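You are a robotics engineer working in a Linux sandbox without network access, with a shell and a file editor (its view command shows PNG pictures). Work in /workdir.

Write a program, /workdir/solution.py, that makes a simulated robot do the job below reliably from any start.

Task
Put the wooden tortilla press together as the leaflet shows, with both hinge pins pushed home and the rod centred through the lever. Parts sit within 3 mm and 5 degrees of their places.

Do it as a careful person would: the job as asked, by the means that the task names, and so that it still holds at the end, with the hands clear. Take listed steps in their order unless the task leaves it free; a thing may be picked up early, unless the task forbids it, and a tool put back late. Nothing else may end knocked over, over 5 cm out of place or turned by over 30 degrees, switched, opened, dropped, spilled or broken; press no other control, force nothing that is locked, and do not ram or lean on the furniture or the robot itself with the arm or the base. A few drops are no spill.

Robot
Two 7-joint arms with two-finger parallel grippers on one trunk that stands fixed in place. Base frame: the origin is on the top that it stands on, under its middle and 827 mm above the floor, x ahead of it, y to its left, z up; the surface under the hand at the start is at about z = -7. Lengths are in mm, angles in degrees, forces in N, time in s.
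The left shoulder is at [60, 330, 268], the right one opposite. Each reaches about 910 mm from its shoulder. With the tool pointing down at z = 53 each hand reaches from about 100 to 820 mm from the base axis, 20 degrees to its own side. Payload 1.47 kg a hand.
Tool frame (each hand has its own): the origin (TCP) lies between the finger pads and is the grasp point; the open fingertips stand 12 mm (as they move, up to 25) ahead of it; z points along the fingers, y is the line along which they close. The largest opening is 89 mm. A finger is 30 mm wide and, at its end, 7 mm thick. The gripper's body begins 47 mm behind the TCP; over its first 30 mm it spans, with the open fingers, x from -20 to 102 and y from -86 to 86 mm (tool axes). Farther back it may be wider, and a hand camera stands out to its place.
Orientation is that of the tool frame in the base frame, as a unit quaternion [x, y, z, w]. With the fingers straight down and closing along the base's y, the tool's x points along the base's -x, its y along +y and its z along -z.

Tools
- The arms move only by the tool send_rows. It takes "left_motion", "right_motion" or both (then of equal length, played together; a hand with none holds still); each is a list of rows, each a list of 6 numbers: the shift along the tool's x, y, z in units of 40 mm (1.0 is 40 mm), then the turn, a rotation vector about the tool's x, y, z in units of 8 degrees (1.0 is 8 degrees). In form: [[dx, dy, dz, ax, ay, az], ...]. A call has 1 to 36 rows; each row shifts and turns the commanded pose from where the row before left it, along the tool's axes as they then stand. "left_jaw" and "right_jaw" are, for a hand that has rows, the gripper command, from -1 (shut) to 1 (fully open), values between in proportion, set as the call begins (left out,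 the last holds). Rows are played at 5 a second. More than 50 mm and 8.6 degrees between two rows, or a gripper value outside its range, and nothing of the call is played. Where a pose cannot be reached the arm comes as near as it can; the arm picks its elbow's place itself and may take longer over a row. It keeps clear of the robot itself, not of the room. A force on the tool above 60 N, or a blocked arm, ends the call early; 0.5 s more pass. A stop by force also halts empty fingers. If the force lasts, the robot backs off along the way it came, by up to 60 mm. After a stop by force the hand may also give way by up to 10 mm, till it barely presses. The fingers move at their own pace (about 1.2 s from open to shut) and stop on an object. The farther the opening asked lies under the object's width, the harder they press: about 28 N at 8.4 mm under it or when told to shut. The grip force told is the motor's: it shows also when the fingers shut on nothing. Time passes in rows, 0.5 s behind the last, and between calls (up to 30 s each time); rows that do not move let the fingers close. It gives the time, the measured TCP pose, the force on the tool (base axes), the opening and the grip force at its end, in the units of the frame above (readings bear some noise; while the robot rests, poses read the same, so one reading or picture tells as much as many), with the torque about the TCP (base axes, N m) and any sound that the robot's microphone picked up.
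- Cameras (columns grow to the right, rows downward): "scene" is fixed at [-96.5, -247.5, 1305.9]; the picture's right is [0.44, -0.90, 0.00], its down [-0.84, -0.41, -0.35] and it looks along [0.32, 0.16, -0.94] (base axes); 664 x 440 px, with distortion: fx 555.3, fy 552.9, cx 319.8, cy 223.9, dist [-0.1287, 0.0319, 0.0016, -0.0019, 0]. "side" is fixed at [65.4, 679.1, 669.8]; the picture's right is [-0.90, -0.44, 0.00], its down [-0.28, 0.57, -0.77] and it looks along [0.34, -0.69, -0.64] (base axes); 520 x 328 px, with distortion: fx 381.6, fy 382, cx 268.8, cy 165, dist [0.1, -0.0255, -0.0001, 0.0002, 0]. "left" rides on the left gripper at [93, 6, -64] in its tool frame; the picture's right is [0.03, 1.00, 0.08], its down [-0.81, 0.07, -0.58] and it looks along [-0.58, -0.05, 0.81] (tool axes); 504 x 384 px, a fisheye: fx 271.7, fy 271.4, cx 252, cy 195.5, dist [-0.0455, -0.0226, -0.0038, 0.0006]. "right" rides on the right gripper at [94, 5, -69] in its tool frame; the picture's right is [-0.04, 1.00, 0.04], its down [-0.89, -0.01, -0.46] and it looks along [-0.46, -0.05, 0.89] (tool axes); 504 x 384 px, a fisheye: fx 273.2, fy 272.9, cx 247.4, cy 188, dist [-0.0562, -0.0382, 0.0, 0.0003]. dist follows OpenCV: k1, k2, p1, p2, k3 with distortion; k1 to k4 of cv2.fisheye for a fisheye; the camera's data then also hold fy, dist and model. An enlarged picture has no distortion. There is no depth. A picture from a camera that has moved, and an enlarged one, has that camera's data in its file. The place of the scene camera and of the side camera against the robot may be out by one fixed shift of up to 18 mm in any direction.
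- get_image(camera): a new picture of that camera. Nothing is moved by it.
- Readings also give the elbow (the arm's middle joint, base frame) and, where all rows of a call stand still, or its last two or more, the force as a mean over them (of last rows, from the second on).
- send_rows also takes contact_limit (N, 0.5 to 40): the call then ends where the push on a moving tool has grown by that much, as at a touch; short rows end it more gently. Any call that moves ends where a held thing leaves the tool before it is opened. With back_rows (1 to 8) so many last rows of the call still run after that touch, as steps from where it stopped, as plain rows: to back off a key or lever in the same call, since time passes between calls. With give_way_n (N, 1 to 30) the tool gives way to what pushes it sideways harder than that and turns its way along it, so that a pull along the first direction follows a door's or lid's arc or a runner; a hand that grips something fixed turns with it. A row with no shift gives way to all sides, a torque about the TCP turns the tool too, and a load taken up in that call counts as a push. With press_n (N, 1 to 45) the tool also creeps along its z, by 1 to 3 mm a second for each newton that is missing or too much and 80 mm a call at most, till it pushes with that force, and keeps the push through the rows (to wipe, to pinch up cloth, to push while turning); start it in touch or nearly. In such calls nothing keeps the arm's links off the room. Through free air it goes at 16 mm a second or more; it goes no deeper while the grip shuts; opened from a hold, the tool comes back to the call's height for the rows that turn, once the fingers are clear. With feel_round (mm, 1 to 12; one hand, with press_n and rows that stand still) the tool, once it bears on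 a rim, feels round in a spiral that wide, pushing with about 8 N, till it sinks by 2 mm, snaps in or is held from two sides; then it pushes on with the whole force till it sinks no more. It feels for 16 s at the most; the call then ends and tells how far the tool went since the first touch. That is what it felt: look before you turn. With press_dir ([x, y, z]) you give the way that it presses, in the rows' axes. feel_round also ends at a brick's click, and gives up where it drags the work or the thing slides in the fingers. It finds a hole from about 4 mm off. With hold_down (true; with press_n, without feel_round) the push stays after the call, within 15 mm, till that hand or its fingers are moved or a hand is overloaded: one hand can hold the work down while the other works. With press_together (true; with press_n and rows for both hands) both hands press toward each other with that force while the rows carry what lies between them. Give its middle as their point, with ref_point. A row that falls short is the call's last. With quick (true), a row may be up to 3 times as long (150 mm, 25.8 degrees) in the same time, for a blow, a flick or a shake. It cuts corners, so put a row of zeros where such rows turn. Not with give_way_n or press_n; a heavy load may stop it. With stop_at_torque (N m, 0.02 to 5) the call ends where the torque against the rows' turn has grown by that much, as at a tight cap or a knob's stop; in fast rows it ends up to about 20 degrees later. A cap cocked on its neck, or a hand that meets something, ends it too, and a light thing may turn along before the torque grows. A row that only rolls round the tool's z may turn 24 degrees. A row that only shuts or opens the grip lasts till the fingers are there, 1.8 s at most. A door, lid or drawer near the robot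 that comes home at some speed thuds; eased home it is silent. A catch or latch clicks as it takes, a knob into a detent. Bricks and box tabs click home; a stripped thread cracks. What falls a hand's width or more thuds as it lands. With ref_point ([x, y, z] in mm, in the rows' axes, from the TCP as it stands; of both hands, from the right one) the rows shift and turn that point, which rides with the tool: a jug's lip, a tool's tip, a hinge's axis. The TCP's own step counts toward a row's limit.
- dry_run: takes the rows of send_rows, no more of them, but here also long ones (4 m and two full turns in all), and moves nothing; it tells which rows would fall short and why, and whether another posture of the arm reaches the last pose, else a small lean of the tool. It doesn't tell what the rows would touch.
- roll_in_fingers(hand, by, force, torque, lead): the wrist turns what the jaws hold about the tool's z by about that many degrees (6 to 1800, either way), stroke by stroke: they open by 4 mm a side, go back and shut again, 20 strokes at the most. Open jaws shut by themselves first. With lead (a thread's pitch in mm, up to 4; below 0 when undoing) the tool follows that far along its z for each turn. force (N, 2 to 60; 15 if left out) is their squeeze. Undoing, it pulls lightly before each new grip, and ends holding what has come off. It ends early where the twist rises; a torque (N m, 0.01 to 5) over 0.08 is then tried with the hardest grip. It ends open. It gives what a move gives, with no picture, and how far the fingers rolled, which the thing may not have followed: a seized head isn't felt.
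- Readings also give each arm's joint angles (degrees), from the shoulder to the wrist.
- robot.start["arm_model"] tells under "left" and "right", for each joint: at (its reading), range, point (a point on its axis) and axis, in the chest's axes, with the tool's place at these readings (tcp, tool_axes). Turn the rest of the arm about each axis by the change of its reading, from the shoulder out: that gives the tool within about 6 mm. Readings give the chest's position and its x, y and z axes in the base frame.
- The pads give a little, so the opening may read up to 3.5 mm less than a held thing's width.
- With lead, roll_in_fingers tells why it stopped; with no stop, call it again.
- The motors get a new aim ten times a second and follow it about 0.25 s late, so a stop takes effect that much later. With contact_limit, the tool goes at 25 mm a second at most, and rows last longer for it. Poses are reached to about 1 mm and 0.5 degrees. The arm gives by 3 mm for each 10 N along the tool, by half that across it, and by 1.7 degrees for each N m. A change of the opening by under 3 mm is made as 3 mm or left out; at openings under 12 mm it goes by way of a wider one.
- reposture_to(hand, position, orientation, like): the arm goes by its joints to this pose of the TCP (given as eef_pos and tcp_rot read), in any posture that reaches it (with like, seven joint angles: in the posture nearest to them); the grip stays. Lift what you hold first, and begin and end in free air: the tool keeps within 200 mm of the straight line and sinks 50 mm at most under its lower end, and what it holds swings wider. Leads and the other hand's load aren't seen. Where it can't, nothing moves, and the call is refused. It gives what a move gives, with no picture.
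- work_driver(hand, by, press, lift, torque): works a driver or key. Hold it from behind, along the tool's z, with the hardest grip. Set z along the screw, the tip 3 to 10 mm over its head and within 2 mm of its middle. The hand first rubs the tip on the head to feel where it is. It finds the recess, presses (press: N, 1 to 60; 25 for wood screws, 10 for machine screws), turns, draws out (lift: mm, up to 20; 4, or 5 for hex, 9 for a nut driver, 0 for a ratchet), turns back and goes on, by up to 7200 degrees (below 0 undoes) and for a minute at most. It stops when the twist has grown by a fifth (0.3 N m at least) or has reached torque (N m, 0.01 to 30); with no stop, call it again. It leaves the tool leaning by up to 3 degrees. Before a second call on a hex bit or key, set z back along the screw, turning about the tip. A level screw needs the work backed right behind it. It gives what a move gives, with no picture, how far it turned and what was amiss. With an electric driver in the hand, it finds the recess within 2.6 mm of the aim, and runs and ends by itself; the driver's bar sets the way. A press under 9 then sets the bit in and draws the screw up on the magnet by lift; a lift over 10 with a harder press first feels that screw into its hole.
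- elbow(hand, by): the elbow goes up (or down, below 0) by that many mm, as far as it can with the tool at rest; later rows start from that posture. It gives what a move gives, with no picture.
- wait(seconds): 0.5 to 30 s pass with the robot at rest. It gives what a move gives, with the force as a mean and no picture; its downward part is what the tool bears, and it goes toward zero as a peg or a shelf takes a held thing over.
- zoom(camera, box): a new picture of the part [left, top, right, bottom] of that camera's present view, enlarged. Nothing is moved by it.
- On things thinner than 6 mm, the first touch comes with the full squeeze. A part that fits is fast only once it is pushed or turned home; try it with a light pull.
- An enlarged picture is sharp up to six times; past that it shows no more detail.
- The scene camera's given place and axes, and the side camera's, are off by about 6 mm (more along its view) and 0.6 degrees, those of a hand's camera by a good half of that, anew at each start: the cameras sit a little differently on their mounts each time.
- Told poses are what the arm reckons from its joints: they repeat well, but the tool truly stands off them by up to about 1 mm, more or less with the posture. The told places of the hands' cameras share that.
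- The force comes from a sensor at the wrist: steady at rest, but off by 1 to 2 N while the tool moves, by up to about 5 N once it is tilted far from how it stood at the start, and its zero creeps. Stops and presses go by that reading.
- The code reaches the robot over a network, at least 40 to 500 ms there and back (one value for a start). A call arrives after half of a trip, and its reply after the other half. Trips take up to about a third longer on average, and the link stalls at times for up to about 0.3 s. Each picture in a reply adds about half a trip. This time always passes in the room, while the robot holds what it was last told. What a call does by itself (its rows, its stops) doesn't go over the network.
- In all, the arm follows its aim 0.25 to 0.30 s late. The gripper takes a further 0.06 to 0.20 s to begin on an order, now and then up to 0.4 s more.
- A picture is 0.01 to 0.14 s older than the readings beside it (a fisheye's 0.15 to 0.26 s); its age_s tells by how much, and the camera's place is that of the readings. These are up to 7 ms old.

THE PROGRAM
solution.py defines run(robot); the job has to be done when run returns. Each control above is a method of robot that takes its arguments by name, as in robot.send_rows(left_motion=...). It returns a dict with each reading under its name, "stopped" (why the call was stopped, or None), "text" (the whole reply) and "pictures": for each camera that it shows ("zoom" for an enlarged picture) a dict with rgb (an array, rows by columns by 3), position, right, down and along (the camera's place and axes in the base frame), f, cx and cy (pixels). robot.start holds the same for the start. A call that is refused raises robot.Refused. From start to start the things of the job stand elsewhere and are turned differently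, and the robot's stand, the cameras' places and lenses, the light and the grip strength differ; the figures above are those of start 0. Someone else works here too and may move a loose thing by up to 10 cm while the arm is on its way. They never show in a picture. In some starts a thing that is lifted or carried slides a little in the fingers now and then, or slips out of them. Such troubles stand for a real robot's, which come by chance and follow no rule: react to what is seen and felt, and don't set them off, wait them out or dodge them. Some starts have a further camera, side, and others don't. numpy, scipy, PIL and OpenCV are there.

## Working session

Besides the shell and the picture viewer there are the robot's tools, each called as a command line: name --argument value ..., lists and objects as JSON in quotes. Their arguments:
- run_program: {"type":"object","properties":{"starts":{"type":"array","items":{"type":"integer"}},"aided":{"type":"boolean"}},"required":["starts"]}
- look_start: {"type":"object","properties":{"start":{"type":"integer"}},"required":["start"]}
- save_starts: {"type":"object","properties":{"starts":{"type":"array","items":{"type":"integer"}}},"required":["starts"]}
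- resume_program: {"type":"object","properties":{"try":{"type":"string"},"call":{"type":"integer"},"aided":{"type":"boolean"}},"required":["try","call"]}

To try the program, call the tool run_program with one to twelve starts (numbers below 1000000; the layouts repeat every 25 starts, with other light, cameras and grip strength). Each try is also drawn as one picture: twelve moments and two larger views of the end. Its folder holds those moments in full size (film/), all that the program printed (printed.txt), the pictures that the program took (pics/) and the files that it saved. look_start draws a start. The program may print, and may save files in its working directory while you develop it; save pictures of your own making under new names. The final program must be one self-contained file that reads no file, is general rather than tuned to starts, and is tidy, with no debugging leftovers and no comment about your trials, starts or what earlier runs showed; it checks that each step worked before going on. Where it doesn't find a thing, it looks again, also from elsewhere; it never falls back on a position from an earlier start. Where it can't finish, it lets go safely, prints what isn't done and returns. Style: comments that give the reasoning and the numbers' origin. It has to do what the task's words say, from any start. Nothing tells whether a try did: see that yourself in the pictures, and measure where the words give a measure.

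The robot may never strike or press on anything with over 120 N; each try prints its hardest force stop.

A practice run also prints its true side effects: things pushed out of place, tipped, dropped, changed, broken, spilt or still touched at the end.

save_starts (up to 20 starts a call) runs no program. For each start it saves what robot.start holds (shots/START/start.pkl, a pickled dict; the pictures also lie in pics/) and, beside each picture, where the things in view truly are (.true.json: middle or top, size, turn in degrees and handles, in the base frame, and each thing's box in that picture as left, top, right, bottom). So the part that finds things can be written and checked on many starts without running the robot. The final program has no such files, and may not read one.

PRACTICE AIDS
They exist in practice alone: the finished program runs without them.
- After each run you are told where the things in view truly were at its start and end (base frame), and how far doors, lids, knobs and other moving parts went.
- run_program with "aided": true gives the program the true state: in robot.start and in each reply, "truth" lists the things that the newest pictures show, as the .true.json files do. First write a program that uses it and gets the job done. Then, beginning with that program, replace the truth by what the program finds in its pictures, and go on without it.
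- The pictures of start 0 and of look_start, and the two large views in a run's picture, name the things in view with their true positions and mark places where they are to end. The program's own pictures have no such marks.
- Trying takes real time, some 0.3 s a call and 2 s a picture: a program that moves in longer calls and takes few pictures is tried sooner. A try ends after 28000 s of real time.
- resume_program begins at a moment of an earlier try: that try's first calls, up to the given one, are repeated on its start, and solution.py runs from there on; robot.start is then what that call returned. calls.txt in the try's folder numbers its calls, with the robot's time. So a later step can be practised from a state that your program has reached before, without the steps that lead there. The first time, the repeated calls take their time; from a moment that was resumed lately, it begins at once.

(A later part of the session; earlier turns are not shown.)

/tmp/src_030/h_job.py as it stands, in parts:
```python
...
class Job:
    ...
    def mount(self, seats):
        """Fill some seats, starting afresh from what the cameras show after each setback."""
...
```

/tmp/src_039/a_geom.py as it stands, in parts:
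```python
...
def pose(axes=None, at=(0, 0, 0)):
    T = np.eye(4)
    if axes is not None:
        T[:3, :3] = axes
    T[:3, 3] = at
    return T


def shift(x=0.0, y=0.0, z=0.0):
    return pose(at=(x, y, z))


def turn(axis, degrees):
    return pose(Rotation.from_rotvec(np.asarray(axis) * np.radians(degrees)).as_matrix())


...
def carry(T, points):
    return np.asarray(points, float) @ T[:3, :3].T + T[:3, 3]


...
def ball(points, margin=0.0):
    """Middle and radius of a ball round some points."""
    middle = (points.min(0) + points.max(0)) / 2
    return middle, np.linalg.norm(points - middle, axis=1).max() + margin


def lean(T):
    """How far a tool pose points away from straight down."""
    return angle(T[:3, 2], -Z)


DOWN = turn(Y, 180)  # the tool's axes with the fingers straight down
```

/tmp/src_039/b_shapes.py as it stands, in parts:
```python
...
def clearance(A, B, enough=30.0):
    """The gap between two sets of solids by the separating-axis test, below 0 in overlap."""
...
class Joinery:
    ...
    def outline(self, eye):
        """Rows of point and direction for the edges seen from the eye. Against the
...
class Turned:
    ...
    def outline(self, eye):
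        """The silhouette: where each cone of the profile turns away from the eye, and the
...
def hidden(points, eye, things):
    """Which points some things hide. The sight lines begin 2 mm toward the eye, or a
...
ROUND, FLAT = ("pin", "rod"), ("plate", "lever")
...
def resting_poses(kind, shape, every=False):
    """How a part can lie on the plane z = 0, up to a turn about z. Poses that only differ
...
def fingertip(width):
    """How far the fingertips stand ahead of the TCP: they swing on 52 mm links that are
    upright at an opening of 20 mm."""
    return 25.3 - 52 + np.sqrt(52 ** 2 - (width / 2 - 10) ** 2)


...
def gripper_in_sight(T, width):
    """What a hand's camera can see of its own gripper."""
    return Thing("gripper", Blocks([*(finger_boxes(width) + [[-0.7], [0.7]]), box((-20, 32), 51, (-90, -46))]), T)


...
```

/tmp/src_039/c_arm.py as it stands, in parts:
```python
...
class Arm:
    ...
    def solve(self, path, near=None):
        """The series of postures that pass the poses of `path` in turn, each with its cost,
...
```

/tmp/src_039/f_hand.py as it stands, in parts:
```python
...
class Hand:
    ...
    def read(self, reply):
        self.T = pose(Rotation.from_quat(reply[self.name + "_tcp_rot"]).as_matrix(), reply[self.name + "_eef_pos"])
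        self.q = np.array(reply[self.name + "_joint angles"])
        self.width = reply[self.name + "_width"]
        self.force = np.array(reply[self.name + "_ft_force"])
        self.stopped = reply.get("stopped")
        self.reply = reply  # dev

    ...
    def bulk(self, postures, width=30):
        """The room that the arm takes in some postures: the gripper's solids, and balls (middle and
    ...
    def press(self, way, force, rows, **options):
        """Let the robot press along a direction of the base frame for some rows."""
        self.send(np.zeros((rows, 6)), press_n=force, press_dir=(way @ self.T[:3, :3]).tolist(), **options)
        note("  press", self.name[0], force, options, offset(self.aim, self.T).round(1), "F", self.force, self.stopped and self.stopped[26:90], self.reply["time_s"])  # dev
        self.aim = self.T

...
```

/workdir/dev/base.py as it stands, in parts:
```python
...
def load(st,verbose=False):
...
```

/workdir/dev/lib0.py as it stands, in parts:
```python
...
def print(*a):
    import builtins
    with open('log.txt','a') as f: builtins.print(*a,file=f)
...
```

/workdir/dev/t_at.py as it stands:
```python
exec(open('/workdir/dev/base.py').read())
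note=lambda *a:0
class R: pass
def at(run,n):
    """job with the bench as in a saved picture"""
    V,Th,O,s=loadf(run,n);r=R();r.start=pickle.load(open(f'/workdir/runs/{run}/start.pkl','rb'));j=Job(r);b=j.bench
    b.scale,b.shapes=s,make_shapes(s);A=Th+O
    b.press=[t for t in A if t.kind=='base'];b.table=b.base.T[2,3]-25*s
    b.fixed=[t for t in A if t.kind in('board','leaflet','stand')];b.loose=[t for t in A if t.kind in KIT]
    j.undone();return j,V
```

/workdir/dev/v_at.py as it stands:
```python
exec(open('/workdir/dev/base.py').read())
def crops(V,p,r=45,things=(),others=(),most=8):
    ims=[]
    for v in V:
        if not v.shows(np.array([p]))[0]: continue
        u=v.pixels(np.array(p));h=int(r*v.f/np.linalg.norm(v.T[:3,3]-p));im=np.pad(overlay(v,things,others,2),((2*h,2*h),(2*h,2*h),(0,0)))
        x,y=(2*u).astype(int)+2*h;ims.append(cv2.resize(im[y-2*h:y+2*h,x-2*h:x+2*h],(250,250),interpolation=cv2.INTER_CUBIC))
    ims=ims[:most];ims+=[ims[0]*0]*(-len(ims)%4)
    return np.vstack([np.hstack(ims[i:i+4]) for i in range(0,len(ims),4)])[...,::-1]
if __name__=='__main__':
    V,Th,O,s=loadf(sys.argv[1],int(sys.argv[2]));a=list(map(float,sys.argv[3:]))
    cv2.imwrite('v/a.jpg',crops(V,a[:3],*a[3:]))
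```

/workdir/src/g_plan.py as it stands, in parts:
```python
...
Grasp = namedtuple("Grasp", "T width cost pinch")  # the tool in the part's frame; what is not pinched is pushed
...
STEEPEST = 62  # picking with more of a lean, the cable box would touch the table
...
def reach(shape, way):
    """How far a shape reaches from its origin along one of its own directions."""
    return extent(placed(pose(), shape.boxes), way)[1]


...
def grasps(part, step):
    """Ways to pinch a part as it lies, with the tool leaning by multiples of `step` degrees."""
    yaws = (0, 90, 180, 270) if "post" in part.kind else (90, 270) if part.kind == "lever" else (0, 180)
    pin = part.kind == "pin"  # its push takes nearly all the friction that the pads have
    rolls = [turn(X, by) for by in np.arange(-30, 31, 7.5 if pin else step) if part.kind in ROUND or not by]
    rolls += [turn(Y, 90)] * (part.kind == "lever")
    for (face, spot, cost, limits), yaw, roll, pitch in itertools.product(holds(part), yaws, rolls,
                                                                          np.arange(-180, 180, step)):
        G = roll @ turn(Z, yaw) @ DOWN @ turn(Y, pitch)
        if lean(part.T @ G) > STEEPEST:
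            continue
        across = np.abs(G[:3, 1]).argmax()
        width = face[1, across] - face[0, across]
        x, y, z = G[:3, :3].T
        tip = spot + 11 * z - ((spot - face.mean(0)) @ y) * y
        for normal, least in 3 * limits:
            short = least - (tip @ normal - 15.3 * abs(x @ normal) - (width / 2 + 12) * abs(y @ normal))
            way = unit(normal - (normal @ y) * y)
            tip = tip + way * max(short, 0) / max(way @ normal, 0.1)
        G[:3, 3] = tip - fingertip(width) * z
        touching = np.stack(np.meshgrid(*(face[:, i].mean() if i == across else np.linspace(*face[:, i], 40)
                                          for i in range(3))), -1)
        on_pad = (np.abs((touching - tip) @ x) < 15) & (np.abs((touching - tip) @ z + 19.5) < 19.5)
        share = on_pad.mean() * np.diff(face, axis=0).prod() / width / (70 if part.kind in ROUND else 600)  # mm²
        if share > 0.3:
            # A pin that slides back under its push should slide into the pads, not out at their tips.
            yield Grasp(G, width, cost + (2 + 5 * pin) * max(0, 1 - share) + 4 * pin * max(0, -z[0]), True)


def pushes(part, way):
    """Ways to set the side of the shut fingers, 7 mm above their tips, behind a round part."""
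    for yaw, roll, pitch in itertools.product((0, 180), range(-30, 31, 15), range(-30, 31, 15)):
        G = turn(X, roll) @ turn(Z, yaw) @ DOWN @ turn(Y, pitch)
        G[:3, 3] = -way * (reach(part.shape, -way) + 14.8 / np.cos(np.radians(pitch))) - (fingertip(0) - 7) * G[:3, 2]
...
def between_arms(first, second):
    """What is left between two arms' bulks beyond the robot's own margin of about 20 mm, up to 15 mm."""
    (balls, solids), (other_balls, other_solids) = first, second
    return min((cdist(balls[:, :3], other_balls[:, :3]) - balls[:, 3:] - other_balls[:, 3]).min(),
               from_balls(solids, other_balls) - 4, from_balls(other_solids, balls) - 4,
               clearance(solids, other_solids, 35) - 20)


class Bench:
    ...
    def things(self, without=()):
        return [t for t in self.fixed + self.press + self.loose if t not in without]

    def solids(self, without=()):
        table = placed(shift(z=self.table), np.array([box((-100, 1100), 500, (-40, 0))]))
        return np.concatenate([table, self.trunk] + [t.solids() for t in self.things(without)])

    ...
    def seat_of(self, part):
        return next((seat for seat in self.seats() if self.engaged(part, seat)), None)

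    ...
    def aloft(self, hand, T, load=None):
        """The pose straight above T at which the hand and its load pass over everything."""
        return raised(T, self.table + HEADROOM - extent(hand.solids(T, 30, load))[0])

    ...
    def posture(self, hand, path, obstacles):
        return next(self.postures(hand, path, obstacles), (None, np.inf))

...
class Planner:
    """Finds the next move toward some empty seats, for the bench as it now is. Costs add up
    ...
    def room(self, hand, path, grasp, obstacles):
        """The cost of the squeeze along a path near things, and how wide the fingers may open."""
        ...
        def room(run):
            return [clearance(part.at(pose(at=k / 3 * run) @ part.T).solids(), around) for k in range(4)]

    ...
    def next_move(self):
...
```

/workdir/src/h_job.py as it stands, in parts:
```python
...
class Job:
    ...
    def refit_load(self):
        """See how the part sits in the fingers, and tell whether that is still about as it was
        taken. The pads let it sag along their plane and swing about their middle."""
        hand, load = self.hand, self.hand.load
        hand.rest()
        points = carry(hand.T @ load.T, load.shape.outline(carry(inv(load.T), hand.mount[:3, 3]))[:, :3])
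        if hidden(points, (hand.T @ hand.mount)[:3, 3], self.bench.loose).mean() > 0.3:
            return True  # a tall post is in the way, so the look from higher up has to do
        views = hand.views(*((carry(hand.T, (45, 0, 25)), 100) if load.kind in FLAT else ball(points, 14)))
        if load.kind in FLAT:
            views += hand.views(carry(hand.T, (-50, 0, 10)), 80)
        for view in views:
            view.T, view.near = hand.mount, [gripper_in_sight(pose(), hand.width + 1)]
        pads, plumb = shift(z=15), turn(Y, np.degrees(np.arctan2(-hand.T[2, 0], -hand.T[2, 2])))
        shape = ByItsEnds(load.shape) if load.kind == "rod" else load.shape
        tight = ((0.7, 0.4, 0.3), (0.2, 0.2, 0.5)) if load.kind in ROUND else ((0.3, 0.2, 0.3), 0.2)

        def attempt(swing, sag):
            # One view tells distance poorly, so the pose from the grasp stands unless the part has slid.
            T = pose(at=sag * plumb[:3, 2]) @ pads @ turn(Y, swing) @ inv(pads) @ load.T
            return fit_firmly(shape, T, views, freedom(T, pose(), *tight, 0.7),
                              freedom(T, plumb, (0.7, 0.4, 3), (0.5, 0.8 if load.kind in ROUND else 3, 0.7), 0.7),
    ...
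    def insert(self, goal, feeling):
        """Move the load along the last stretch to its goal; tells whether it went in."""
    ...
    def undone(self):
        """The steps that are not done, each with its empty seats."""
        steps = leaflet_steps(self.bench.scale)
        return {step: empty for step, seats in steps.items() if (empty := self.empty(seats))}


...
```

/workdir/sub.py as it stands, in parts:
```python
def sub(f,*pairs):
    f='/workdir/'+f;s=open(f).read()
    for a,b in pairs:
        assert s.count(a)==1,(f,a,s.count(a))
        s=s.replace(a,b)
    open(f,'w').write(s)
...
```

```bash
cd /workdir && python - <<'EOF'
import sys; sys.path.insert(0,'/workdir')
from sub import *
sub('src/g_plan.py',('''            yield Grasp(G, width, cost + (2 + 5 * pin) * max(0, 1 - share) + 4 * pin * max(0, -z[0]), True)
''','''            yield Grasp(G, width, cost + (2 + 5 * pin) * max(0, 1 - share) + 4 * pin * max(0, -z[0]), True)
    if pin:  # with no room beside it, it is taken by its ends, the pads' lowest corner 1 mm off the ground
        (rest,), length = resting_poses("pin", part.shape), 2 * reach(part.shape, X)
        for yaw, side, pitch in itertools.product((90, 270), (-1, 1), np.arange(0, STEEPEST, step)):
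            G = inv(rest) @ shift(z=4) @ turn(Z, yaw) @ DOWN @ turn(Y, side * pitch)
            yield Grasp(G @ shift(12 * side, 0, 3 - fingertip(length)), length, 6, True)
'''))
EOF
cat > /tmp/q4.py <<'EOF'
exec(open('/workdir/dev/t_at.py').read())
j,V=at(sys.argv[1],int(sys.argv[2]));b=j.bench
for t in list(b.loose):
    if b.seat_of(t): b.loose.remove(t);b.press.append(t)
for h in j.hands: h.q=h.parked.copy()
seats=list(j.undone().values())[0];p=[t for t in b.loose if t.kind=='pin'][0];print(p.T[:3,3])
for k in range(int(sys.argv[3])):
    t=time.time()
    try: m=Planner(b,seats).next_move()
    except Trouble as e: print(e,round(time.time()-t));break
    T=p.T@m.grasp.T;S=m.hand.solids(T,m.opening or m.grasp.width);ob=b.solids([p])
    print(m.part.kind,m.hand.name,round(m.cost,1),'grasp',round(m.grasp.cost,1),m.grasp.pinch,round(m.grasp.width),m.opening,'lean',round(lean(T)),m.grasp.T[:3,3],m.grasp.T[:3,2],bool(m.goal.seat),m.goal.T[:3,3],'clear',round(clearance(S,ob),1),round(time.time()-t),'s')
    m.hand.refused.append(b.aloft(m.hand,T,p.at(inv(m.grasp.T))))
EOF
python /tmp/q4.py 039_start147 48 2
```

```text
[ 158.08 -330.63    1.55]
pin left 23.7 grasp 6 True 62 78.26751999999999 lean 53 [-1.91  6.83 17.54] [ 0.07 -0.79 -0.61] False [500.    80.     8.62] clear 2.8 80 s
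rod left 4.3 grasp 2 True 8 23.593600000000002 lean 8 [ 2.94  3.12 23.67] [ 0.13 -0.13 -0.98] False [420.   80.    5.7] clear -29.5 120 s
```

save_starts --starts '[172,197,222,247,272,297]'

```text
shots/172: start.pkl, pics/000_scene.true.json, pics/000_right.true.json, pics/000_left.true.json, pics/000_side.true.json
shots/197: start.pkl, pics/000_scene.true.json, pics/000_right.true.json, pics/000_left.true.json, pics/000_side.true.json
shots/222: start.pkl, pics/000_scene.true.json, pics/000_right.true.json, pics/000_left.true.json, pics/000_side.true.json
shots/247: start.pkl, pics/000_scene.true.json, pics/000_right.true.json, pics/000_left.true.json, pics/000_side.true.json
start 272: the simulator could not run this start; take another
shots/297: start.pkl, pics/000_scene.true.json, pics/000_right.true.json, pics/000_left.true.json, pics/000_side.true.json
```

```bash
cd /workdir && python - <<'EOF'
import json,glob
for st in (22,172,197,222,247,297):
    seen={}
    for f in glob.glob(f'shots/{st}/pics/*.true.json'):
        for t in json.load(open(f))['things']:
            if 'pin' in t['name']: seen[str(t.get('centre'))]=(t.get('turn'),t.get('size'))
    print(st,seen)
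EOF
ls shots | tr '\n' ' '; cat dev/t_plan.py | head -50; cat dev/t_dry.py
```

```text
22 {}
172 {'[558.0, 136.0, 9.0]': (None, [63.0, 17.0, 17.0]), '[171.0, -331.0, 0.0]': (None, [63.0, 17.0, 17.0])}
197 {'[558.0, 136.0, 9.0]': (None, [63.0, 17.0, 17.0]), '[175.0, -333.0, 0.0]': (None, [63.0, 17.0, 17.0])}
222 {'[558.0, 136.0, 9.0]': (None, [63.0, 17.0, 17.0]), '[141.0, -334.0, 0.0]': (None, [63.0, 17.0, 17.0])}
247 {'[558.0, 136.0, 9.0]': (None, [63.0, 17.0, 17.0]), '[179.0, -334.0, -1.0]': (None, [63.0, 17.0, 17.0])}
297 {'[558.0, 136.0, 9.0]': (None, [63.0, 17.0, 17.0]), '[177.0, -334.0, -1.0]': (None, [63.0, 17.0, 17.0])}
0 1 10 11 12 13 14 15 16 17 172 18 19 197 2 20 21 22 222 23 24 247 25 28 29 297 3 34 4 5 6 7 8 9 exec(open('/workdir/dev/base.py').read())
note=lambda *a:0
class R: pass
def play(j,out=print):
    b=j.bench;ok=True
    for name,seats in leaflet_steps(b.scale).items():
        for k in range(8):
            if not j.empty(seats): break
            t=time.time();pl=Planner(b,j.empty(seats))
            try: m=pl.next_move()
            except Trouble as e:
                ok=False;p=[p for p in b.loose if p.kind==seats[0].kind][0];out('  NONE',e,p.T[:3,3],round(time.time()-t,1));p.T=b.base.T@j.empty(seats)[0].T;continue
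            out(f" {m.part.kind[:5]} {m.hand.name[0]} {m.cost:.1f} {lean(m.part.T@m.grasp.T):.0f}/{lean(m.goal.T@m.grasp.T):.0f}",'PUSH' if not m.grasp.width else '' if m.goal.seat else f'STAGE{m.goal.T[:3,3].round()}',f'{time.time()-t:.0f}s',end=';')
            m.part.T=upright(m.part.kind,m.goal.T)
    out();return ok
def setup(st):
    r=R();r.start=pickle.load(open(f'/workdir/shots/{st}/start.pkl','rb'));j=Job(r);b=j.bench
    s,tb,Th=pickle.load(open(f'/workdir/v/stock{st}.pkl','rb'));SH=make_shapes(s);b.scale,b.shapes,b.table=s,SH,tb
    for k,T in Th:
        (b.press if k=='base' else b.loose if k in KIT else b.fixed).append(Thing(k,SH[k],T))
        if k=='leaflet': b.fixed.append(Thing('stand',SH["leaflet's stand"],T))
    return j
if __name__=='__main__':
  for st in map(int,sys.argv[1:]):
    print('start',st,end=':');play(setup(st))
exec(open('/workdir/dev/t_plan.py').read().split("if __name__")[0])
import traceback
LOG=[]
def note(*a):
    if a and isinstance(a[0],str) and any(k in a[0] for k in os.environ.get('SHOW','TROUBLE NOWAY route').split()): print('   ',*a,flush=True)
    LOG.append(a)
show=lambda *a:0
class V:
    def __init__(s,T): s.T=T
class Ev:
    def __init__(s,*a): pass
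    def score(s,*a): return 1,1
Evidence=Ev; lengthwise=lambda shape,T,*a:T
def _swing(h,q): h.q=np.array(q); h.T=h.aim=h.arm.tool_at(q); h.swings=getattr(h,'swings',0)+1
def _glide(h,goal,speed=0,width=None,**o):
    if o.get('contact_limit')==4 and speed==6: goal=raised(goal,4)
    for T in [h.T@nudge(offset(h.T,goal)*k/3) for k in (1,2,3)]: (h.q,),_=h.arm.toward(h.q[None],T,10)
    h.T=h.aim=goal; h.stopped=None
    if width is not None: h.width=width
def _jaws(h,w): h.width=getattr(h,'expect',0) if w==0 else w; h.expect=0 if w==0 else getattr(h,'expect',0)
Hand.swing=_swing;Hand.glide=_glide;Hand.jaws=_jaws;Hand.rest=lambda h:0;Hand.reaches=lambda h,p:True
Hand.views=lambda h,p,r:[V(h.T@h.mount)]
def _drive(h,g,m): h.glide(g); return 0
Hand.drive=_drive
Hand.press=lambda h,way,f,*a,**o: h.glide(raised(h.aim,-8 if f>5 else 8))
Job.refit=Job.refit_press=Job.glance=lambda *a,**k:0
Job.refit_load=lambda j:True
def _survey(j):
    for h in j.hands: h.calibrated=True
    aside=next(j.asides)
    n=[len(j.overview(h,aside)) for h in (j.hand,j.bench.other(j.hand))]
    if min(n)<9: print('    overview',n)
    j.lost,j.unseen=False,None
Job.survey=_survey
_slide=Job.slide
def _slide2(j,m): _slide(j,m); m.part.T=m.goal.T
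Job.slide=_slide2
_take=Job.take
def _take2(j,m): m.hand.expect=m.grasp.width; _take(j,m)
Job.take=_take2
_post=Route.postures;RT=[]
def _post2(r):
    t=time.time()
    try: w=_post(r);RT.append((time.time()-t,len(w)));return w
    except NoWay: RT.append((time.time()-t,0));raise
Route.postures=_post2
def dry(j):
    RT.clear();LOG.clear();t=time.time()
    try: j.work()
    except Trouble as e: print('    GAVE UP',e)
    R=np.array(RT)
    print('   undone',list(j.undone()),f'{time.time()-t:.0f}s routes {len(R)} {R[:,0].sum():.0f}s max {R[:,0].max():.1f}s legs',np.bincount(R[:,1].astype(int)),' '.join(f'{l[1][:2]}{l[2][0].upper()}{l[3]:.0f}{"" if l[7] else "s"}' for l in LOG if l[0]=='MOVE'),flush=True)
if __name__=='__main__':
  for st in map(int,sys.argv[1:]):
    print('start',st,flush=True);dry(setup(st))
```

```bash
cd /workdir && ls runs/039_start147/f0[45]*.pkl | head -30; python dev/v_at.py 039_start147 49 158 -330 0 70
```

```text
runs/039_start147/f040.pkl
runs/039_start147/f041.pkl
runs/039_start147/f042.pkl
runs/039_start147/f043.pkl
runs/039_start147/f044.pkl
runs/039_start147/f045.pkl
runs/039_start147/f046.pkl
runs/039_start147/f047.pkl
runs/039_start147/f048.pkl
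runs/039_start147/f049.pkl
runs/039_start147/f050.pkl
runs/039_start147/f051.pkl
runs/039_start147/f052.pkl
runs/039_start147/f053.pkl
runs/039_start147/f054.pkl
runs/039_start147/f055.pkl
runs/039_start147/f056.pkl
runs/039_start147/f057.pkl
runs/039_start147/f058.pkl
runs/039_start147/f059.pkl
```

View /workdir/v/a.jpg

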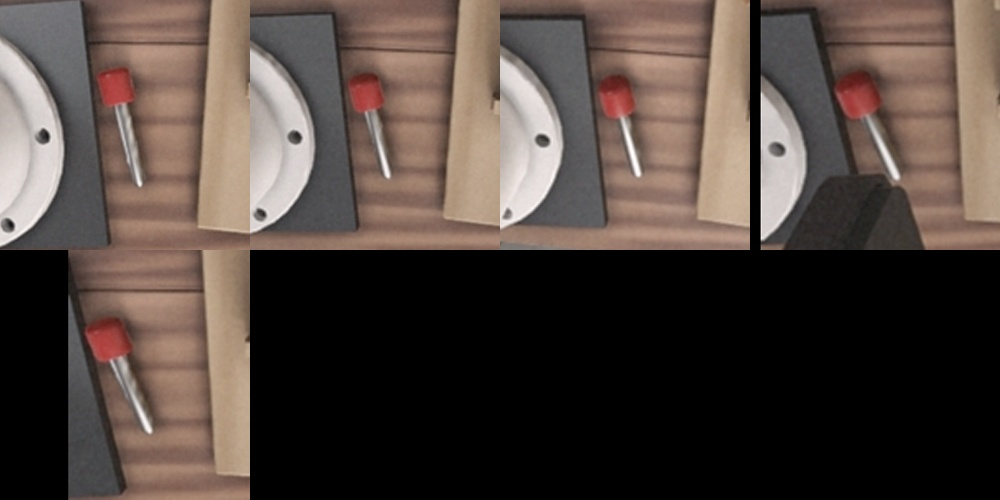

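View /workdir/shots/222/pics/000_scene.png

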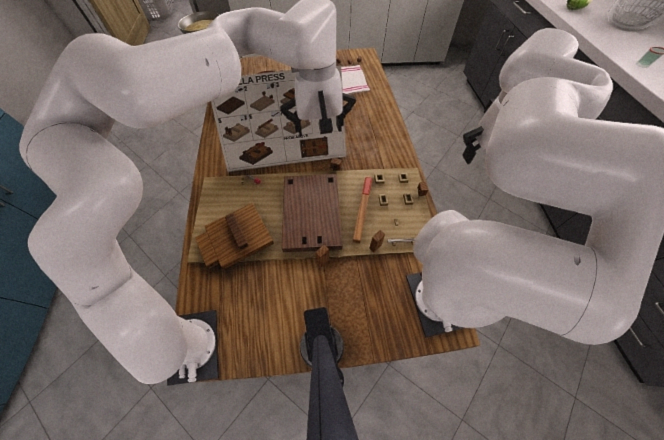

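```bash
cd /workdir && python - <<'EOF'
import json,glob,pickle
for st in (172,197,222,247,297):
    s=pickle.load(open(f'shots/{st}/start.pkl','rb'))
    print(st,s['chest position'],s['arm_model']['right']['joints'][0] if 'joints' in s['arm_model']['right'] else list(s['arm_model']['right'])[:3])
    for f in glob.glob(f'shots/{st}/pics/*.true.json'):
        for t in json.load(open(f))['things']:
            if 'pin' in t['name'] and t['centre'][0]<300: print('   ',f[-22:],t)
EOF
python - <<'EOF'
import cv2
ims=[]
for st in (172,197,222,247):
    im=cv2.imread(f'/workdir/shots/{st}/pics/000_right.png');ims.append(im)
import numpy as np
cv2.imwrite('/workdir/v/b.jpg',np.vstack([np.hstack(ims[:2]),np.hstack(ims[2:])]))
EOF
```

```text
172 [-0.2, -0.0, 268.1] ['at', 'range', 'point']
    ics/000_side.true.json {'name': 'hinge pin', 'centre': [171.0, -331.0, 0.0], 'size': [63.0, 17.0, 17.0], 'yaw': 90.0, 'tilt': 152, 'foot_top_z': [-15.0, 14.0], 'box': [253, 270, 277, 301]}
    cs/000_scene.true.json {'name': 'hinge pin', 'centre': [171.0, -331.0, 0.0], 'size': [63.0, 17.0, 17.0], 'yaw': 90.0, 'tilt': 152, 'foot_top_z': [-15.0, 14.0], 'box': [183, 246, 206, 262]}
    cs/000_right.true.json {'name': 'hinge pin', 'centre': [171.0, -331.0, 0.0], 'size': [63.0, 17.0, 17.0], 'yaw': 90.0, 'tilt': 152, 'foot_top_z': [-15.0, 14.0], 'box': [312, -73, 369, -50]}
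    ics/000_left.true.json {'name': 'hinge pin', 'centre': [171.0, -331.0, 0.0], 'size': [63.0, 17.0, 17.0], 'yaw': 90.0, 'tilt': 152, 'foot_top_z': [-15.0, 14.0], 'box': [48, 24, 81, 46]}
197 [-0.1, -0.0, 267.8] ['at', 'range', 'point']
    ics/000_side.true.json {'name': 'hinge pin', 'centre': [175.0, -333.0, 0.0], 'size': [63.0, 17.0, 17.0], 'yaw': 84.0, 'tilt': 112, 'foot_top_z': [-15.0, 14.0], 'box': [329, 117, 337, 128]}
    cs/000_scene.true.json {'name': 'hinge pin', 'centre': [175.0, -333.0, 0.0], 'size': [63.0, 17.0, 17.0], 'yaw': 84.0, 'tilt': 112, 'foot_top_z': [-15.0, 14.0], 'box': [254, 140, 276, 150]}
    cs/000_right.true.json {'name': 'hinge pin', 'centre': [175.0, -333.0, 0.0], 'size': [63.0, 17.0, 17.0], 'yaw': 84.0, 'tilt': 112, 'foot_top_z': [-15.0, 14.0], 'box': [266, -52, 316, -39]}
    ics/000_left.true.json {'name': 'hinge pin', 'centre': [175.0, -333.0, 0.0], 'size': [63.0, 17.0, 17.0], 'yaw': 84.0, 'tilt': 112, 'foot_top_z': [-15.0, 14.0], 'box': [47, -25, 81, -1]}
222 [0.0, 0.0, 267.9] ['at', 'range', 'point']
    ics/000_side.true.json {'name': 'hinge pin', 'centre': [141.0, -334.0, 0.0], 'size': [63.0, 17.0, 17.0], 'yaw': 113.0, 'tilt': 35, 'foot_top_z': [-16.0, 15.0], 'box': [243, 116, 259, 121]}
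    cs/000_scene.true.json {'name': 'hinge pin', 'centre': [141.0, -334.0, 0.0], 'size': [63.0, 17.0, 17.0], 'yaw': 113.0, 'tilt': 35, 'foot_top_z': [-16.0, 15.0]}
    cs/000_right.true.json {'name': 'hinge pin', 'centre': [141.0, -334.0, 0.0], 'size': [63.0, 17.0, 17.0], 'yaw': 113.0, 'tilt': 35, 'foot_top_z': [-16.0, 15.0], 'box': [310, -28, 369, 5]}
    ics/000_left.true.json {'name': 'hinge pin', 'centre': [141.0, -334.0, 0.0], 'size': [63.0, 17.0, 17.0], 'yaw': 113.0, 'tilt': 35, 'foot_top_z': [-16.0, 15.0], 'box': [70, -79, 113, -46]}
247 [-0.1, 0.1, 268.0] ['at', 'range', 'point']
    ics/000_side.true.json {'name': 'hinge pin', 'centre': [179.0, -334.0, -1.0], 'size': [63.0, 17.0, 17.0], 'yaw': 82.0, 'tilt': 81, 'foot_top_z': [-14.0, 13.0], 'box': [256, 285, 279, 319]}
    cs/000_scene.true.json {'name': 'hinge pin', 'centre': [179.0, -334.0, -1.0], 'size': [63.0, 17.0, 17.0], 'yaw': 82.0, 'tilt': 81, 'foot_top_z': [-14.0, 13.0], 'box': [395, 218, 411, 230]}
    cs/000_right.true.json {'name': 'hinge pin', 'centre': [179.0, -334.0, -1.0], 'size': [63.0, 17.0, 17.0], 'yaw': 82.0, 'tilt': 81, 'foot_top_z': [-14.0, 13.0], 'box': [327, -48, 385, -22]}
    ics/000_left.true.json {'name': 'hinge pin', 'centre': [179.0, -334.0, -1.0], 'size': [63.0, 17.0, 17.0], 'yaw': 82.0, 'tilt': 81, 'foot_top_z': [-14.0, 13.0], 'box': [9, -36, 44, -4]}
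297 [0.1, 0.1, 268.1] ['at', 'range', 'point']
    ics/000_side.true.json {'name': 'hinge pin', 'centre': [177.0, -334.0, -1.0], 'size': [63.0, 17.0, 17.0], 'yaw': 83.0, 'tilt': 99, 'foot_top_z': [-14.0, 13.0], 'box': [281, 276, 299, 311]}
    cs/000_scene.true.json {'name': 'hinge pin', 'centre': [177.0, -334.0, -1.0], 'size': [63.0, 17.0, 17.0], 'yaw': 83.0, 'tilt': 99, 'foot_top_z': [-14.0, 13.0], 'box': [375, 301, 393, 321]}
    cs/000_right.true.json {'name': 'hinge pin', 'centre': [177.0, -334.0, -1.0], 'size': [63.0, 17.0, 17.0], 'yaw': 83.0, 'tilt': 99, 'foot_top_z': [-14.0, 13.0], 'box': [246, -32, 293, -20]}
    ics/000_left.true.json {'name': 'hinge pin', 'centre': [177.0, -334.0, -1.0], 'size': [63.0, 17.0, 17.0], 'yaw': 83.0, 'tilt': 99, 'foot_top_z': [-14.0, 13.0], 'box': [66, -48, 110, -15]}
```

```bash
cd /workdir && cat > /tmp/q11.py <<'EOF'
exec(open('/workdir/dev/t_at.py').read())
for x,yaw in eval(sys.argv[1]):
    j,V=at('039_start147',48);b=j.bench
    for t in list(b.loose):
        if b.seat_of(t): b.loose.remove(t);b.press.append(t)
    for h in j.hands: h.q=h.parked.copy()
    seats=list(j.undone().values())[0];p=[t for t in b.loose if t.kind=='pin'][0]
    p.T=shift(x,-333,b.table)@turn(Z,yaw+180)@resting_poses('pin',p.shape)[0]
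    t=time.time()
    try: m=Planner(b,seats).next_move()
    except Trouble as e: print(x,e,round(time.time()-t));continue
    T=p.T@m.grasp.T;S=m.hand.solids(T,m.opening or m.grasp.width);ob=b.solids([p])
    q,c=b.posture(m.hand,[b.aloft(m.hand,T,p.at(inv(m.grasp.T))),T],ob)
    print(x,m.part.kind,m.hand.name,round(m.cost,1),'grasp',round(m.grasp.cost,1),m.grasp.pinch,round(m.grasp.width),m.opening,'lean',round(lean(T)),m.grasp.T[:3,3],m.grasp.T[:3,2],bool(m.goal.seat),m.goal.T[:3,3],'clear',round(clearance(S,ob),1),round(time.time()-t),'s','strain',round(c,1),q is not None and (round(between_arms(m.hand.bulk(q),b.parked[m.hand]),1),q[-1].round()),flush=True)
EOF
python /tmp/q11.py "[(179,82),(171,90),(158,97),(141,113)]" > /tmp/o1 & python /tmp/q11.py "[(175,84),(165,93),(150,104)]" > /tmp/o2; wait; cat /tmp/o1 /tmp/o2
```

```text
179 pin left 17.0 grasp 6 True 62 78.26751999999999 lean 23 [-1.98 -4.27 18.22] [ 0.1  -0.38 -0.92] False [440.   -20.    60.13] clear 4.1 53 s strain 3.0 (np.float64(7.4), array([67., 67., 15., 49.,  7., 74., 63.]))
171 pin left 16.7 grasp 6 True 62 78.26751999999999 lean 30 [-2.02 -1.49 18.6 ] [ 0.09 -0.5  -0.86] False [440.   -20.    60.13] clear 3.6 130 s strain 2.2 (np.float64(3.4), array([64., 67., 15., 52., 15., 73., 66.]))
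158 pin left 24.3 grasp 6 True 62 78.26751999999999 lean 52 [-1.91  6.83 17.54] [ 0.07 -0.79 -0.61] False [500.    80.     8.62] clear 2.3 79 s strain 6.3 (np.float64(-6.1), array([  54.,   78.,   30.,   44.,   20.,   79., -115.]))
141 no hand can bring a pin to its place 46
175 pin left 16.7 grasp 6 True 62 78.26751999999999 lean 23 [-1.98 -4.27 18.22] [ 0.1  -0.38 -0.92] False [440.   -20.    60.13] clear 4.1 52 s strain 2.4 (np.float64(3.9), array([67., 66., 15., 52.,  8., 72., 65.]))
165 pin left 19.0 grasp 6 True 62 78.26751999999999 lean 30 [-2.02 -1.49 18.6 ] [ 0.09 -0.5  -0.86] False [440.   -20.    60.13] clear 3.6 56 s strain 4.2 (np.float64(-3.5), array([57., 67., 30., 57.,  2., 68., 74.]))
150 no hand can bring a pin to its place 46
```

```bash
cd /workdir && cat src/c_arm.py; cat > /tmp/q12.py <<'EOF'
exec(open('/workdir/dev/t_at.py').read())
for x,yaw in eval(sys.argv[1]):
    j,V=at('039_start147',48);b=j.bench
    for t in list(b.loose):
        if b.seat_of(t): b.loose.remove(t);b.press.append(t)
    for h in j.hands: h.q=h.parked.copy()
    seats=list(j.undone().values())[0];p=[t for t in b.loose if t.kind=='pin'][0]
    p.T=shift(x,-333,b.table)@turn(Z,yaw+180)@resting_poses('pin',p.shape)[0]
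    P=Planner(b,seats);ob=b.solids([p])
    for g in grasps(p,7.5):
        if g.width<40: continue
        T=p.T@g.T
        if T[0,2]>0.01: continue
        out=[]
        for h in j.hands:
            S=h.solids(T,g.width+8)
            sol=list(h.arm.solve([b.aloft(h,T,p.at(inv(g.T))),T],h.q));sol1=list(h.arm.solve([T],h.q))
            out+=[h.name,round(P.room(h,[T],g,ob)[0],1),'ik',len(sol),len(sol1),sol and round(sol[0][1],1),'post',round(b.posture(h,[b.aloft(h,T,p.at(inv(g.T))),T],ob)[1],1),'|']
        print(x,round(lean(T)),'cam up' if T[2,0]>0 else 'cam dn',*out,'trunk',[round(clearance(S,b.trunk[i:i+1]),1) for i in (5,6,7)],[(t.kind,round(c,1)) for t in b.things([p]) if (c:=clearance(S,t.solids()))<3])
EOF
python /tmp/q12.py "[(158,97),(145,109)]"
```

```text
# ---------------------------------------------------------------------------
# Arm kinematics
# ---------------------------------------------------------------------------

class Arm:
    """Kinematics from robot.start["arm_model"]. Left to itself the elbow wanders low and
    into joint limits, so each posture is chosen here and handed to reposture_to."""

    SWIVELS = np.arange(-75.0, 76.0, 15.0)  # tried values of joint 3, the spare freedom

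    def __init__(self, model, chest):
        self.at = np.array(model["at"])
        self.low, self.high = np.array(model["range"]).T
        self.points = carry(chest, model["point"])
        self.axes = unit(np.array(model["axis"])) @ chest[:3, :3].T
        self.tool = chest @ pose(np.array(model["tool_axes"]).T, model["tcp"])
        self.cross = np.array([np.cross(np.eye(3), a) for a in self.axes])

    def forward(self, q):
        """Tool poses, joint places and joint axes for a batch of postures."""
        phi = np.radians(np.atleast_2d(q) - self.at)[:, :, None, None]
        spins = np.eye(3) + np.sin(phi) * self.cross + (1 - np.cos(phi)) * (self.cross @ self.cross)
        R, t = np.tile(np.eye(3), (len(phi), 1, 1)), np.zeros((len(phi), 3))
        points, axes = [], []
        for j in range(7):
            points.append(R @ self.points[j] + t)
            axes.append(R @ self.axes[j])
            R = R @ spins[:, j]
            t = points[j] - R @ self.points[j]
        T = np.tile(np.eye(4), (len(phi), 1, 1))
        T[:, :3, :3], T[:, :3, 3] = R, t
        return T @ self.tool, np.stack(points, 1), np.stack(axes, 1)

    def tool_at(self, q):
        return self.forward(q)[0][0]

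    def toward(self, q, goal, rounds):
        """Newton steps from a batch of postures to a tool pose, with joint 3 held."""
        free = [0, 1, 3, 4, 5, 6]
        q = q.copy()
        for _ in range(rounds):
            T, points, axes = self.forward(q)
            twist = Rotation.from_matrix(goal[:3, :3] @ T[:, :3, :3].transpose(0, 2, 1)).as_rotvec()
            error = np.c_[(goal[:3, 3] - T[:, :3, 3]) / 300, twist]  # 300 mm weigh as a radian
            if np.abs(error).max() < 1e-4:
                break
            J = np.concatenate([np.cross(axes, T[:, None, :3, 3] - points) / 300, axes], 2)[:, free]
            step = np.linalg.solve(J @ J.transpose(0, 2, 1) + 1e-3 * np.eye(6), J @ error[..., None])[..., 0]
            q[:, free] += np.degrees(step / np.maximum(1, np.abs(step).max(1, keepdims=True) / 0.5))
        return q, np.abs(error).max(1) < 3e-3

    def allows(self, q):
        """Whether postures keep off the joints' ends. Joint 4 under 30 degrees is an almost
        stretched arm, where rows go astray; from 166 on the arm is folded onto itself."""
        return (np.minimum(q - self.low, self.high - q).min(-1) > 7) & (q[..., 3] > 30) & (q[..., 3] < 160)

    def solve(self, path, near=None):
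        """The series of postures that pass the poses of `path` in turn, each with its cost,
        the best first. `near` favours little joint travel."""
        reach = path[0][:2, 3] - self.points[0, :2]
        bearing = np.degrees(np.arctan2(reach[1], reach[0])) * self.axes[0, 2]
        q = np.array([[bearing - 0.8 * s, -15, s, 110, 0, 70, roll]
                      for s in self.SWIVELS for roll in (-90, 90)])
        cost = np.zeros(len(q))
        postures = []
        for goal in path:
            q, reached = self.toward(q, goal, 8 if postures else 25)
            q = q if postures else (q + 180) % 360 - 180
            postures.append(q)
            margin = np.minimum(q - self.low, self.high - q)
            joints = self.forward(q)[1]
            elbow = joints[:, 3] - self.points[0]
            inward = np.maximum(0, -elbow[:, 1] * np.sign(self.points[0, 1]) - 120)
            here = (np.maximum(0, 1 - margin / 45) ** 2).sum(1) * 3 + (q[:, 2] / 70) ** 2 \
                + (inward / 150) ** 2 + np.maximum(0, (55 - q[:, 3]) / 20) ** 2
            # The elbow stays above the shoulder, and the wrist in front of the robot's mast.
            good = reached & self.allows(q) & (joints[:, 3, 2] > 270) & (joints[:, 5, 0] > 30)
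            cost = np.maximum(cost, np.where(good, here, np.inf))
            alive = np.isfinite(cost)
            if not alive.any():
                return []
            q, cost, postures = q[alive], cost[alive], [p[alive] for p in postures]
        if near is not None:
            cost = cost + np.abs(postures[0] - near).max(1) / 200
        return [(np.array(postures)[:, i], cost[i]) for i in cost.argsort()]
158 0 cam dn left inf ik 22 22 1.9 post inf | right inf ik 0 0 [] post inf | trunk [np.float64(-55.7), np.float64(-46.5), np.float64(8.3)] []
158 0 cam dn left inf ik 22 22 2.0 post inf | right inf ik 0 0 [] post inf | trunk [np.float64(-52.8), np.float64(-70.4), np.float64(-5.3)] []
158 7 cam up left inf ik 22 22 1.9 post inf | right inf ik 0 0 [] post inf | trunk [np.float64(-54.9), np.float64(-59.4), np.float64(-3.8)] []
158 15 cam up left inf ik 22 22 1.9 post inf | right inf ik 0 0 [] post inf | trunk [np.float64(-57.1), np.float64(-46.6), np.float64(-2.2)] []
158 22 cam up left inf ik 22 22 1.9 post inf | right inf ik 0 0 [] post inf | trunk [np.float64(-58.4), np.float64(-32.0), np.float64(-0.5)] []
158 30 cam up left inf ik 22 22 1.9 post inf | right inf ik 0 0 [] post inf | trunk [np.float64(-46.0), np.float64(-16.0), np.float64(1.1)] []
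158 37 cam up left inf ik 20 20 1.9 post inf | right inf ik 0 0 [] post inf | trunk [np.float64(-28.8), np.float64(1.2), np.float64(2.7)] []
158 45 cam up left inf ik 18 18 1.9 post inf | right inf ik 0 0 [] post inf | trunk [np.float64(-10.7), np.float64(19.3), np.float64(4.2)] []
158 52 cam up left 0.8 ik 13 14 2.2 post 6.3 | right 0.8 ik 0 8 [] post inf | trunk [np.float64(3.3), 30.0, np.float64(5.6)] []
158 60 cam up left inf ik 0 0 [] post inf | right inf ik 0 8 [] post inf | trunk [np.float64(6.2), 30.0, np.float64(6.9)] [('board', np.float64(1.0)), ('rod', np.float64(0.0))]
158 0 cam dn left inf ik 22 22 2.0 post inf | right inf ik 0 0 [] post inf | trunk [np.float64(-47.4), np.float64(-17.4), np.float64(-5.3)] []
158 8 cam dn left inf ik 22 22 1.9 post inf | right inf ik 0 0 [] post inf | trunk [np.float64(-34.6), np.float64(-4.6), np.float64(-3.8)] []
158 15 cam dn left inf ik 22 22 1.9 post inf | right inf ik 0 0 [] post inf | trunk [np.float64(-20.9), np.float64(9.1), np.float64(-2.2)] []
158 23 cam dn left inf ik 22 22 1.9 post inf | right inf ik 0 0 [] post inf | trunk [np.float64(-6.4), np.float64(23.6), np.float64(-0.5)] []
158 30 cam dn left inf ik 22 22 1.9 post inf | right inf ik 0 0 [] post inf | trunk [np.float64(-3.4), np.float64(26.6), np.float64(1.1)] []
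158 38 cam dn left inf ik 20 20 1.9 post inf | right inf ik 0 0 [] post inf | trunk [np.float64(-1.5), np.float64(28.5), np.float64(2.7)] [('board', np.float64(-5.8))]
158 45 cam dn left inf ik 18 18 1.9 post 7.6 | right inf ik 0 0 [] post inf | trunk [np.float64(0.7), 30.0, np.float64(4.2)] [('board', np.float64(-22.2)), ('rod', np.float64(0.9))]
158 53 cam dn left inf ik 14 14 2.2 post 5.8 | right inf ik 16 22 1.5 post 1.5 | trunk [np.float64(3.3), 30.0, np.float64(5.6)] [('board', np.float64(-38.4)), ('rod', np.float64(3.0))]
158 60 cam dn left inf ik 0 0 [] post inf | right inf ik 16 18 1.1 post 1.1 | trunk [np.float64(6.2), 30.0, np.float64(6.9)] [('board', np.float64(-25.2)), ('rod', np.float64(-6.5))]
158 0 cam dn left inf ik 22 22 1.9 post inf | right inf ik 0 0 [] post inf | trunk [np.float64(-23.5), np.float64(6.5), np.float64(8.3)] []
145 0 cam dn left inf ik 22 22 1.9 post inf | right inf ik 0 0 [] post inf | trunk [np.float64(-51.0), np.float64(-59.5), np.float64(-5.3)] []
145 0 cam dn left inf ik 22 22 2.0 post inf | right inf ik 0 0 [] post inf | trunk [np.float64(-59.6), np.float64(-66.8), np.float64(-5.3)] []
145 7 cam up left inf ik 22 22 1.9 post inf | right inf ik 0 0 [] post inf | trunk [np.float64(-50.4), np.float64(-71.8), np.float64(-5.8)] []
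145 15 cam up left inf ik 22 22 1.8 post inf | right inf ik 0 0 [] post inf | trunk [np.float64(-51.6), np.float64(-59.5), np.float64(-6.2)] []
145 22 cam up left inf ik 22 22 1.8 post inf | right inf ik 0 0 [] post inf | trunk [np.float64(-54.4), np.float64(-45.6), np.float64(-6.5)] []
145 30 cam up left inf ik 22 22 1.7 post inf | right inf ik 0 0 [] post inf | trunk [np.float64(-55.6), np.float64(-30.4), np.float64(-6.9)] []
145 37 cam up left inf ik 20 20 1.7 post inf | right inf ik 0 0 [] post inf | trunk [np.float64(-44.0), np.float64(-14.0), np.float64(-7.1)] []
145 45 cam up left inf ik 20 20 1.6 post inf | right inf ik 0 0 [] post inf | trunk [np.float64(-26.7), np.float64(3.3), np.float64(-7.4)] []
145 52 cam up left inf ik 18 18 1.6 post inf | right inf ik 0 4 [] post inf | trunk [np.float64(-17.5), np.float64(12.4), np.float64(-7.6)] [('board', np.float64(0.3)), ('rod', np.float64(-4.3))]
145 60 cam up left inf ik 18 18 1.6 post inf | right inf ik 0 8 [] post inf | trunk [np.float64(-14.8), np.float64(15.2), np.float64(-7.7)] [('board', np.float64(-5.0)), ('rod', np.float64(-14.4))]
145 0 cam dn left inf ik 22 22 2.0 post inf | right inf ik 0 0 [] post inf | trunk [np.float64(-59.6), np.float64(-31.5), np.float64(-5.3)] []
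145 8 cam dn left inf ik 22 22 1.9 post inf | right inf ik 0 0 [] post inf | trunk [np.float64(-49.3), np.float64(-19.3), np.float64(-5.8)] []
145 15 cam dn left inf ik 22 22 1.8 post inf | right inf ik 0 0 [] post inf | trunk [np.float64(-36.2), np.float64(-6.2), np.float64(-6.2)] []
145 23 cam dn left inf ik 22 22 1.8 post inf | right inf ik 0 0 [] post inf | trunk [np.float64(-22.4), np.float64(4.7), np.float64(-6.5)] []
145 30 cam dn left inf ik 22 22 1.7 post inf | right inf ik 0 0 [] post inf | trunk [np.float64(-19.7), np.float64(6.1), np.float64(-6.9)] [('board', np.float64(1.8)), ('rod', np.float64(-3.1))]
145 38 cam dn left inf ik 20 20 1.7 post inf | right inf ik 0 0 [] post inf | trunk [np.float64(-19.1), np.float64(7.9), np.float64(-7.1)] [('board', np.float64(-5.8)), ('rod', np.float64(-13.3))]
145 45 cam dn left inf ik 20 20 1.6 post inf | right inf ik 0 0 [] post inf | trunk [np.float64(-18.3), np.float64(10.0), np.float64(-7.4)] [('board', np.float64(-22.2)), ('rod', np.float64(-19.7))]
145 53 cam dn left inf ik 18 18 1.6 post inf | right inf ik 4 6 1.9 post 1.9 | trunk [np.float64(-17.5), np.float64(12.4), np.float64(-7.6)] [('board', np.float64(-38.4)), ('rod', np.float64(-7.6))]
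145 60 cam dn left inf ik 18 18 1.6 post inf | right inf ik 18 18 1.3 post 1.3 | trunk [np.float64(-14.8), np.float64(15.2), np.float64(-7.7)] [('board', np.float64(-25.2)), ('rod', np.float64(-5.3))]
145 0 cam dn left inf ik 22 22 1.9 post inf | right inf ik 0 0 [] post inf | trunk [np.float64(-38.8), np.float64(-8.8), np.float64(-5.3)] []
```

```bash
cd /workdir && python - <<'EOF'
import sys; sys.path.insert(0,'/workdir')
from sub import *
sub('src/h_job.py',('''        points = carry(hand.T @ load.T, load.shape.outline(carry(inv(load.T), hand.mount[:3, 3]))[:, :3])
        if hidden(points, (hand.T @ hand.mount)[:3, 3], self.bench.loose).mean() > 0.3:
            return True  # a tall post is in the way, so the look from higher up has to do
        views = hand.views(*((carry(hand.T, (45, 0, 25)), 100) if load.kind in FLAT else ball(points, 14)))
        if load.kind in FLAT:
            views += hand.views(carry(hand.T, (-50, 0, 10)), 80)
        for view in views:
            view.T, view.near = hand.mount, [gripper_in_sight(pose(), hand.width + 1)]
''','''        points = carry(load.T, load.shape.outline(carry(inv(load.T), hand.mount[:3, 3]))[:, :3])
        parts = [part.at(inv(hand.T) @ part.T) for part in self.bench.press + self.bench.loose]
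        if hidden(points, hand.mount[:3, 3], parts).mean() > 0.3:
            return True  # a tall post is in the way, so the look from higher up has to do
        balls = [((45, 0, 25), 100), ((-50, 0, 10), 80)] if load.kind in FLAT else [ball(points, 14)]
        views = [view for middle, radius in balls for view in hand.views(carry(hand.T, middle), radius)]
        for view in views:
            view.T, view.near = hand.mount, [gripper_in_sight(pose(), hand.width + 1), *parts]
'''))
sub('src/g_plan.py',('length, 6, True)','length, 5, True)'))
sub('dev/t_dry.py',('Job.refit_load=lambda j:True','''def _rl(j):
    hand,load=j.hand,j.hand.load
    points = carry(load.T, load.shape.outline(carry(inv(load.T), hand.mount[:3, 3]))[:, :3])
    a=hidden(points,hand.mount[:3,3],[p.at(inv(hand.T)@p.T) for p in j.bench.press+j.bench.loose]).mean()
    if a>0.08: print('    hidden',load.kind,round(a,2))
    return True
Job.refit_load=_rl'''))
EOF
cat src/a_geom.py | sed -n 1,88p; (python dev/t_dry.py 0 1 2 3 4 > /tmp/o1 2>&1 &  python dev/t_dry.py 22 20 9 11 > /tmp/o2 2>&1; wait); cat /tmp/o1 /tmp/o2
```

```text
import contextlib
import functools
import itertools
from collections import Counter, namedtuple

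import cv2
import numpy as np
from numpy.linalg import inv
from scipy.ndimage import gaussian_filter1d, maximum_filter1d
from scipy.optimize import least_squares
from scipy.spatial.distance import cdist
from scipy.spatial.transform import Rotation

HANDS = ("left", "right")
X, Y, Z = np.eye(3)


# ---------------------------------------------------------------------------
# Poses: 4x4 matrices, lengths in mm, angles in degrees
# ---------------------------------------------------------------------------

def pose(axes=None, at=(0, 0, 0)):
    T = np.eye(4)
    if axes is not None:
        T[:3, :3] = axes
    T[:3, 3] = at
    return T


def shift(x=0.0, y=0.0, z=0.0):
    return pose(at=(x, y, z))


def turn(axis, degrees):
    return pose(Rotation.from_rotvec(np.asarray(axis) * np.radians(degrees)).as_matrix())


def nudge(step):
    """The pose of a shift (3 numbers) with a rotation vector in degrees (3 more)."""
    return pose(Rotation.from_rotvec(np.radians(step[3:6])).as_matrix(), step[:3])


def carry(T, points):
    return np.asarray(points, float) @ T[:3, :3].T + T[:3, 3]


def unit(v):
    return v / np.maximum(np.linalg.norm(v, axis=-1, keepdims=True), 1e-9)


def offset(A, B):
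    """The nudge that takes pose A to pose B, in A's axes."""
    D = inv(A) @ B
    return np.r_[D[:3, 3], np.degrees(Rotation.from_matrix(D[:3, :3]).as_rotvec())]


def gap(A, B):
    """Distance and angle between two poses."""
    d = offset(A, B)
    return np.linalg.norm(d[:3]), np.linalg.norm(d[3:])


def raised(T, by):
    return shift(z=by) @ T


def backed(T, by):
    """A tool pose drawn back as steeply upward as the plane of its pads allows."""
    _, y, z = T[:3, :3].T
    return pose(at=by * unit(Z - y[2] * y - y[2] ** 2 * z)) @ T


def angle(a, b):
    return np.degrees(np.arccos(np.clip(unit(a) @ unit(b), -1, 1)))


def ball(points, margin=0.0):
    """Middle and radius of a ball round some points."""
    middle = (points.min(0) + points.max(0)) / 2
    return middle, np.linalg.norm(points - middle, axis=1).max() + margin


def lean(T):
    """How far a tool pose points away from straight down."""
    return angle(T[:3, 2], -Z)


DOWN = turn(Y, 180)  # the tool's axes with the fingers straight down
start 0
   undone [] 71s routes 122 3s max 0.2s legs [ 0 98 15  9] shR1 shL3 plR3 piL4 piL1 piR9 piR1 taR1 taL2 leL1 roL4 roL0
start 1
   undone [] 58s routes 119 4s max 0.5s legs [ 0 98  9  9  2  1] shR0 shL2 plR3 piL5 piL1 piL5 piL1 taR2 taR2 leR4 roR5 roR0
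start 2
    hidden tall post 0.39
   undone [] 157s routes 124 3s max 0.2s legs [  0 104  13   6   1] shR1 shR2 plL3 piL7 piL3 piL10s piR6 piR2 taR1 taR2 leL2 roL5 roL0
start 3
   undone [] 70s routes 123 3s max 0.2s legs [ 0 97 19  7] shR1 shL3 plR3 piL4 piL1 piR11s piR3 piR0 taR2 taR6 leR1 roR6 roR0
start 4
   undone [] 84s routes 119 3s max 0.2s legs [ 0 96 15  8] shR1 shL2 plL2 piL4 piL1 piR7 piR1 taR1 taL9 leR3 roR6 roR0
start 22
   undone [] 105s routes 124 3s max 0.2s legs [  0 101  15   7   1] shR1 shR1 plR1 piL4 piL1 piL15s piR5 piR0 taR1 taL2 leL1 roL4 roL0
start 20
    TROUBLE NoWay('the other hand cannot hold the press')
   undone [] 111s routes 132 4s max 0.2s legs [  0 107  13  12] shR0 shL3 plR3 piL6 piL1s piL7 piL3 piL10s piR5 piR2 taR1 taL3 leL1 roL5 roL0
start 9
      route took 44
      route took 69
   undone [] 99s routes 134 5s max 1.0s legs [  0 104  24   2   3   1] shR12s shR5 shR13s shL6 plL3 piL5 piL2 piR7 piR1 taR1 taL11s taL5 leL2 roL5 roL0
start 11
   undone [] 202s routes 119 3s max 0.2s legs [ 0 98 11  9  1] shR1 shL2 plR3 piR4 piR1 piL11 piL1 taL2 taR3 leR2 roR6 roR0
```

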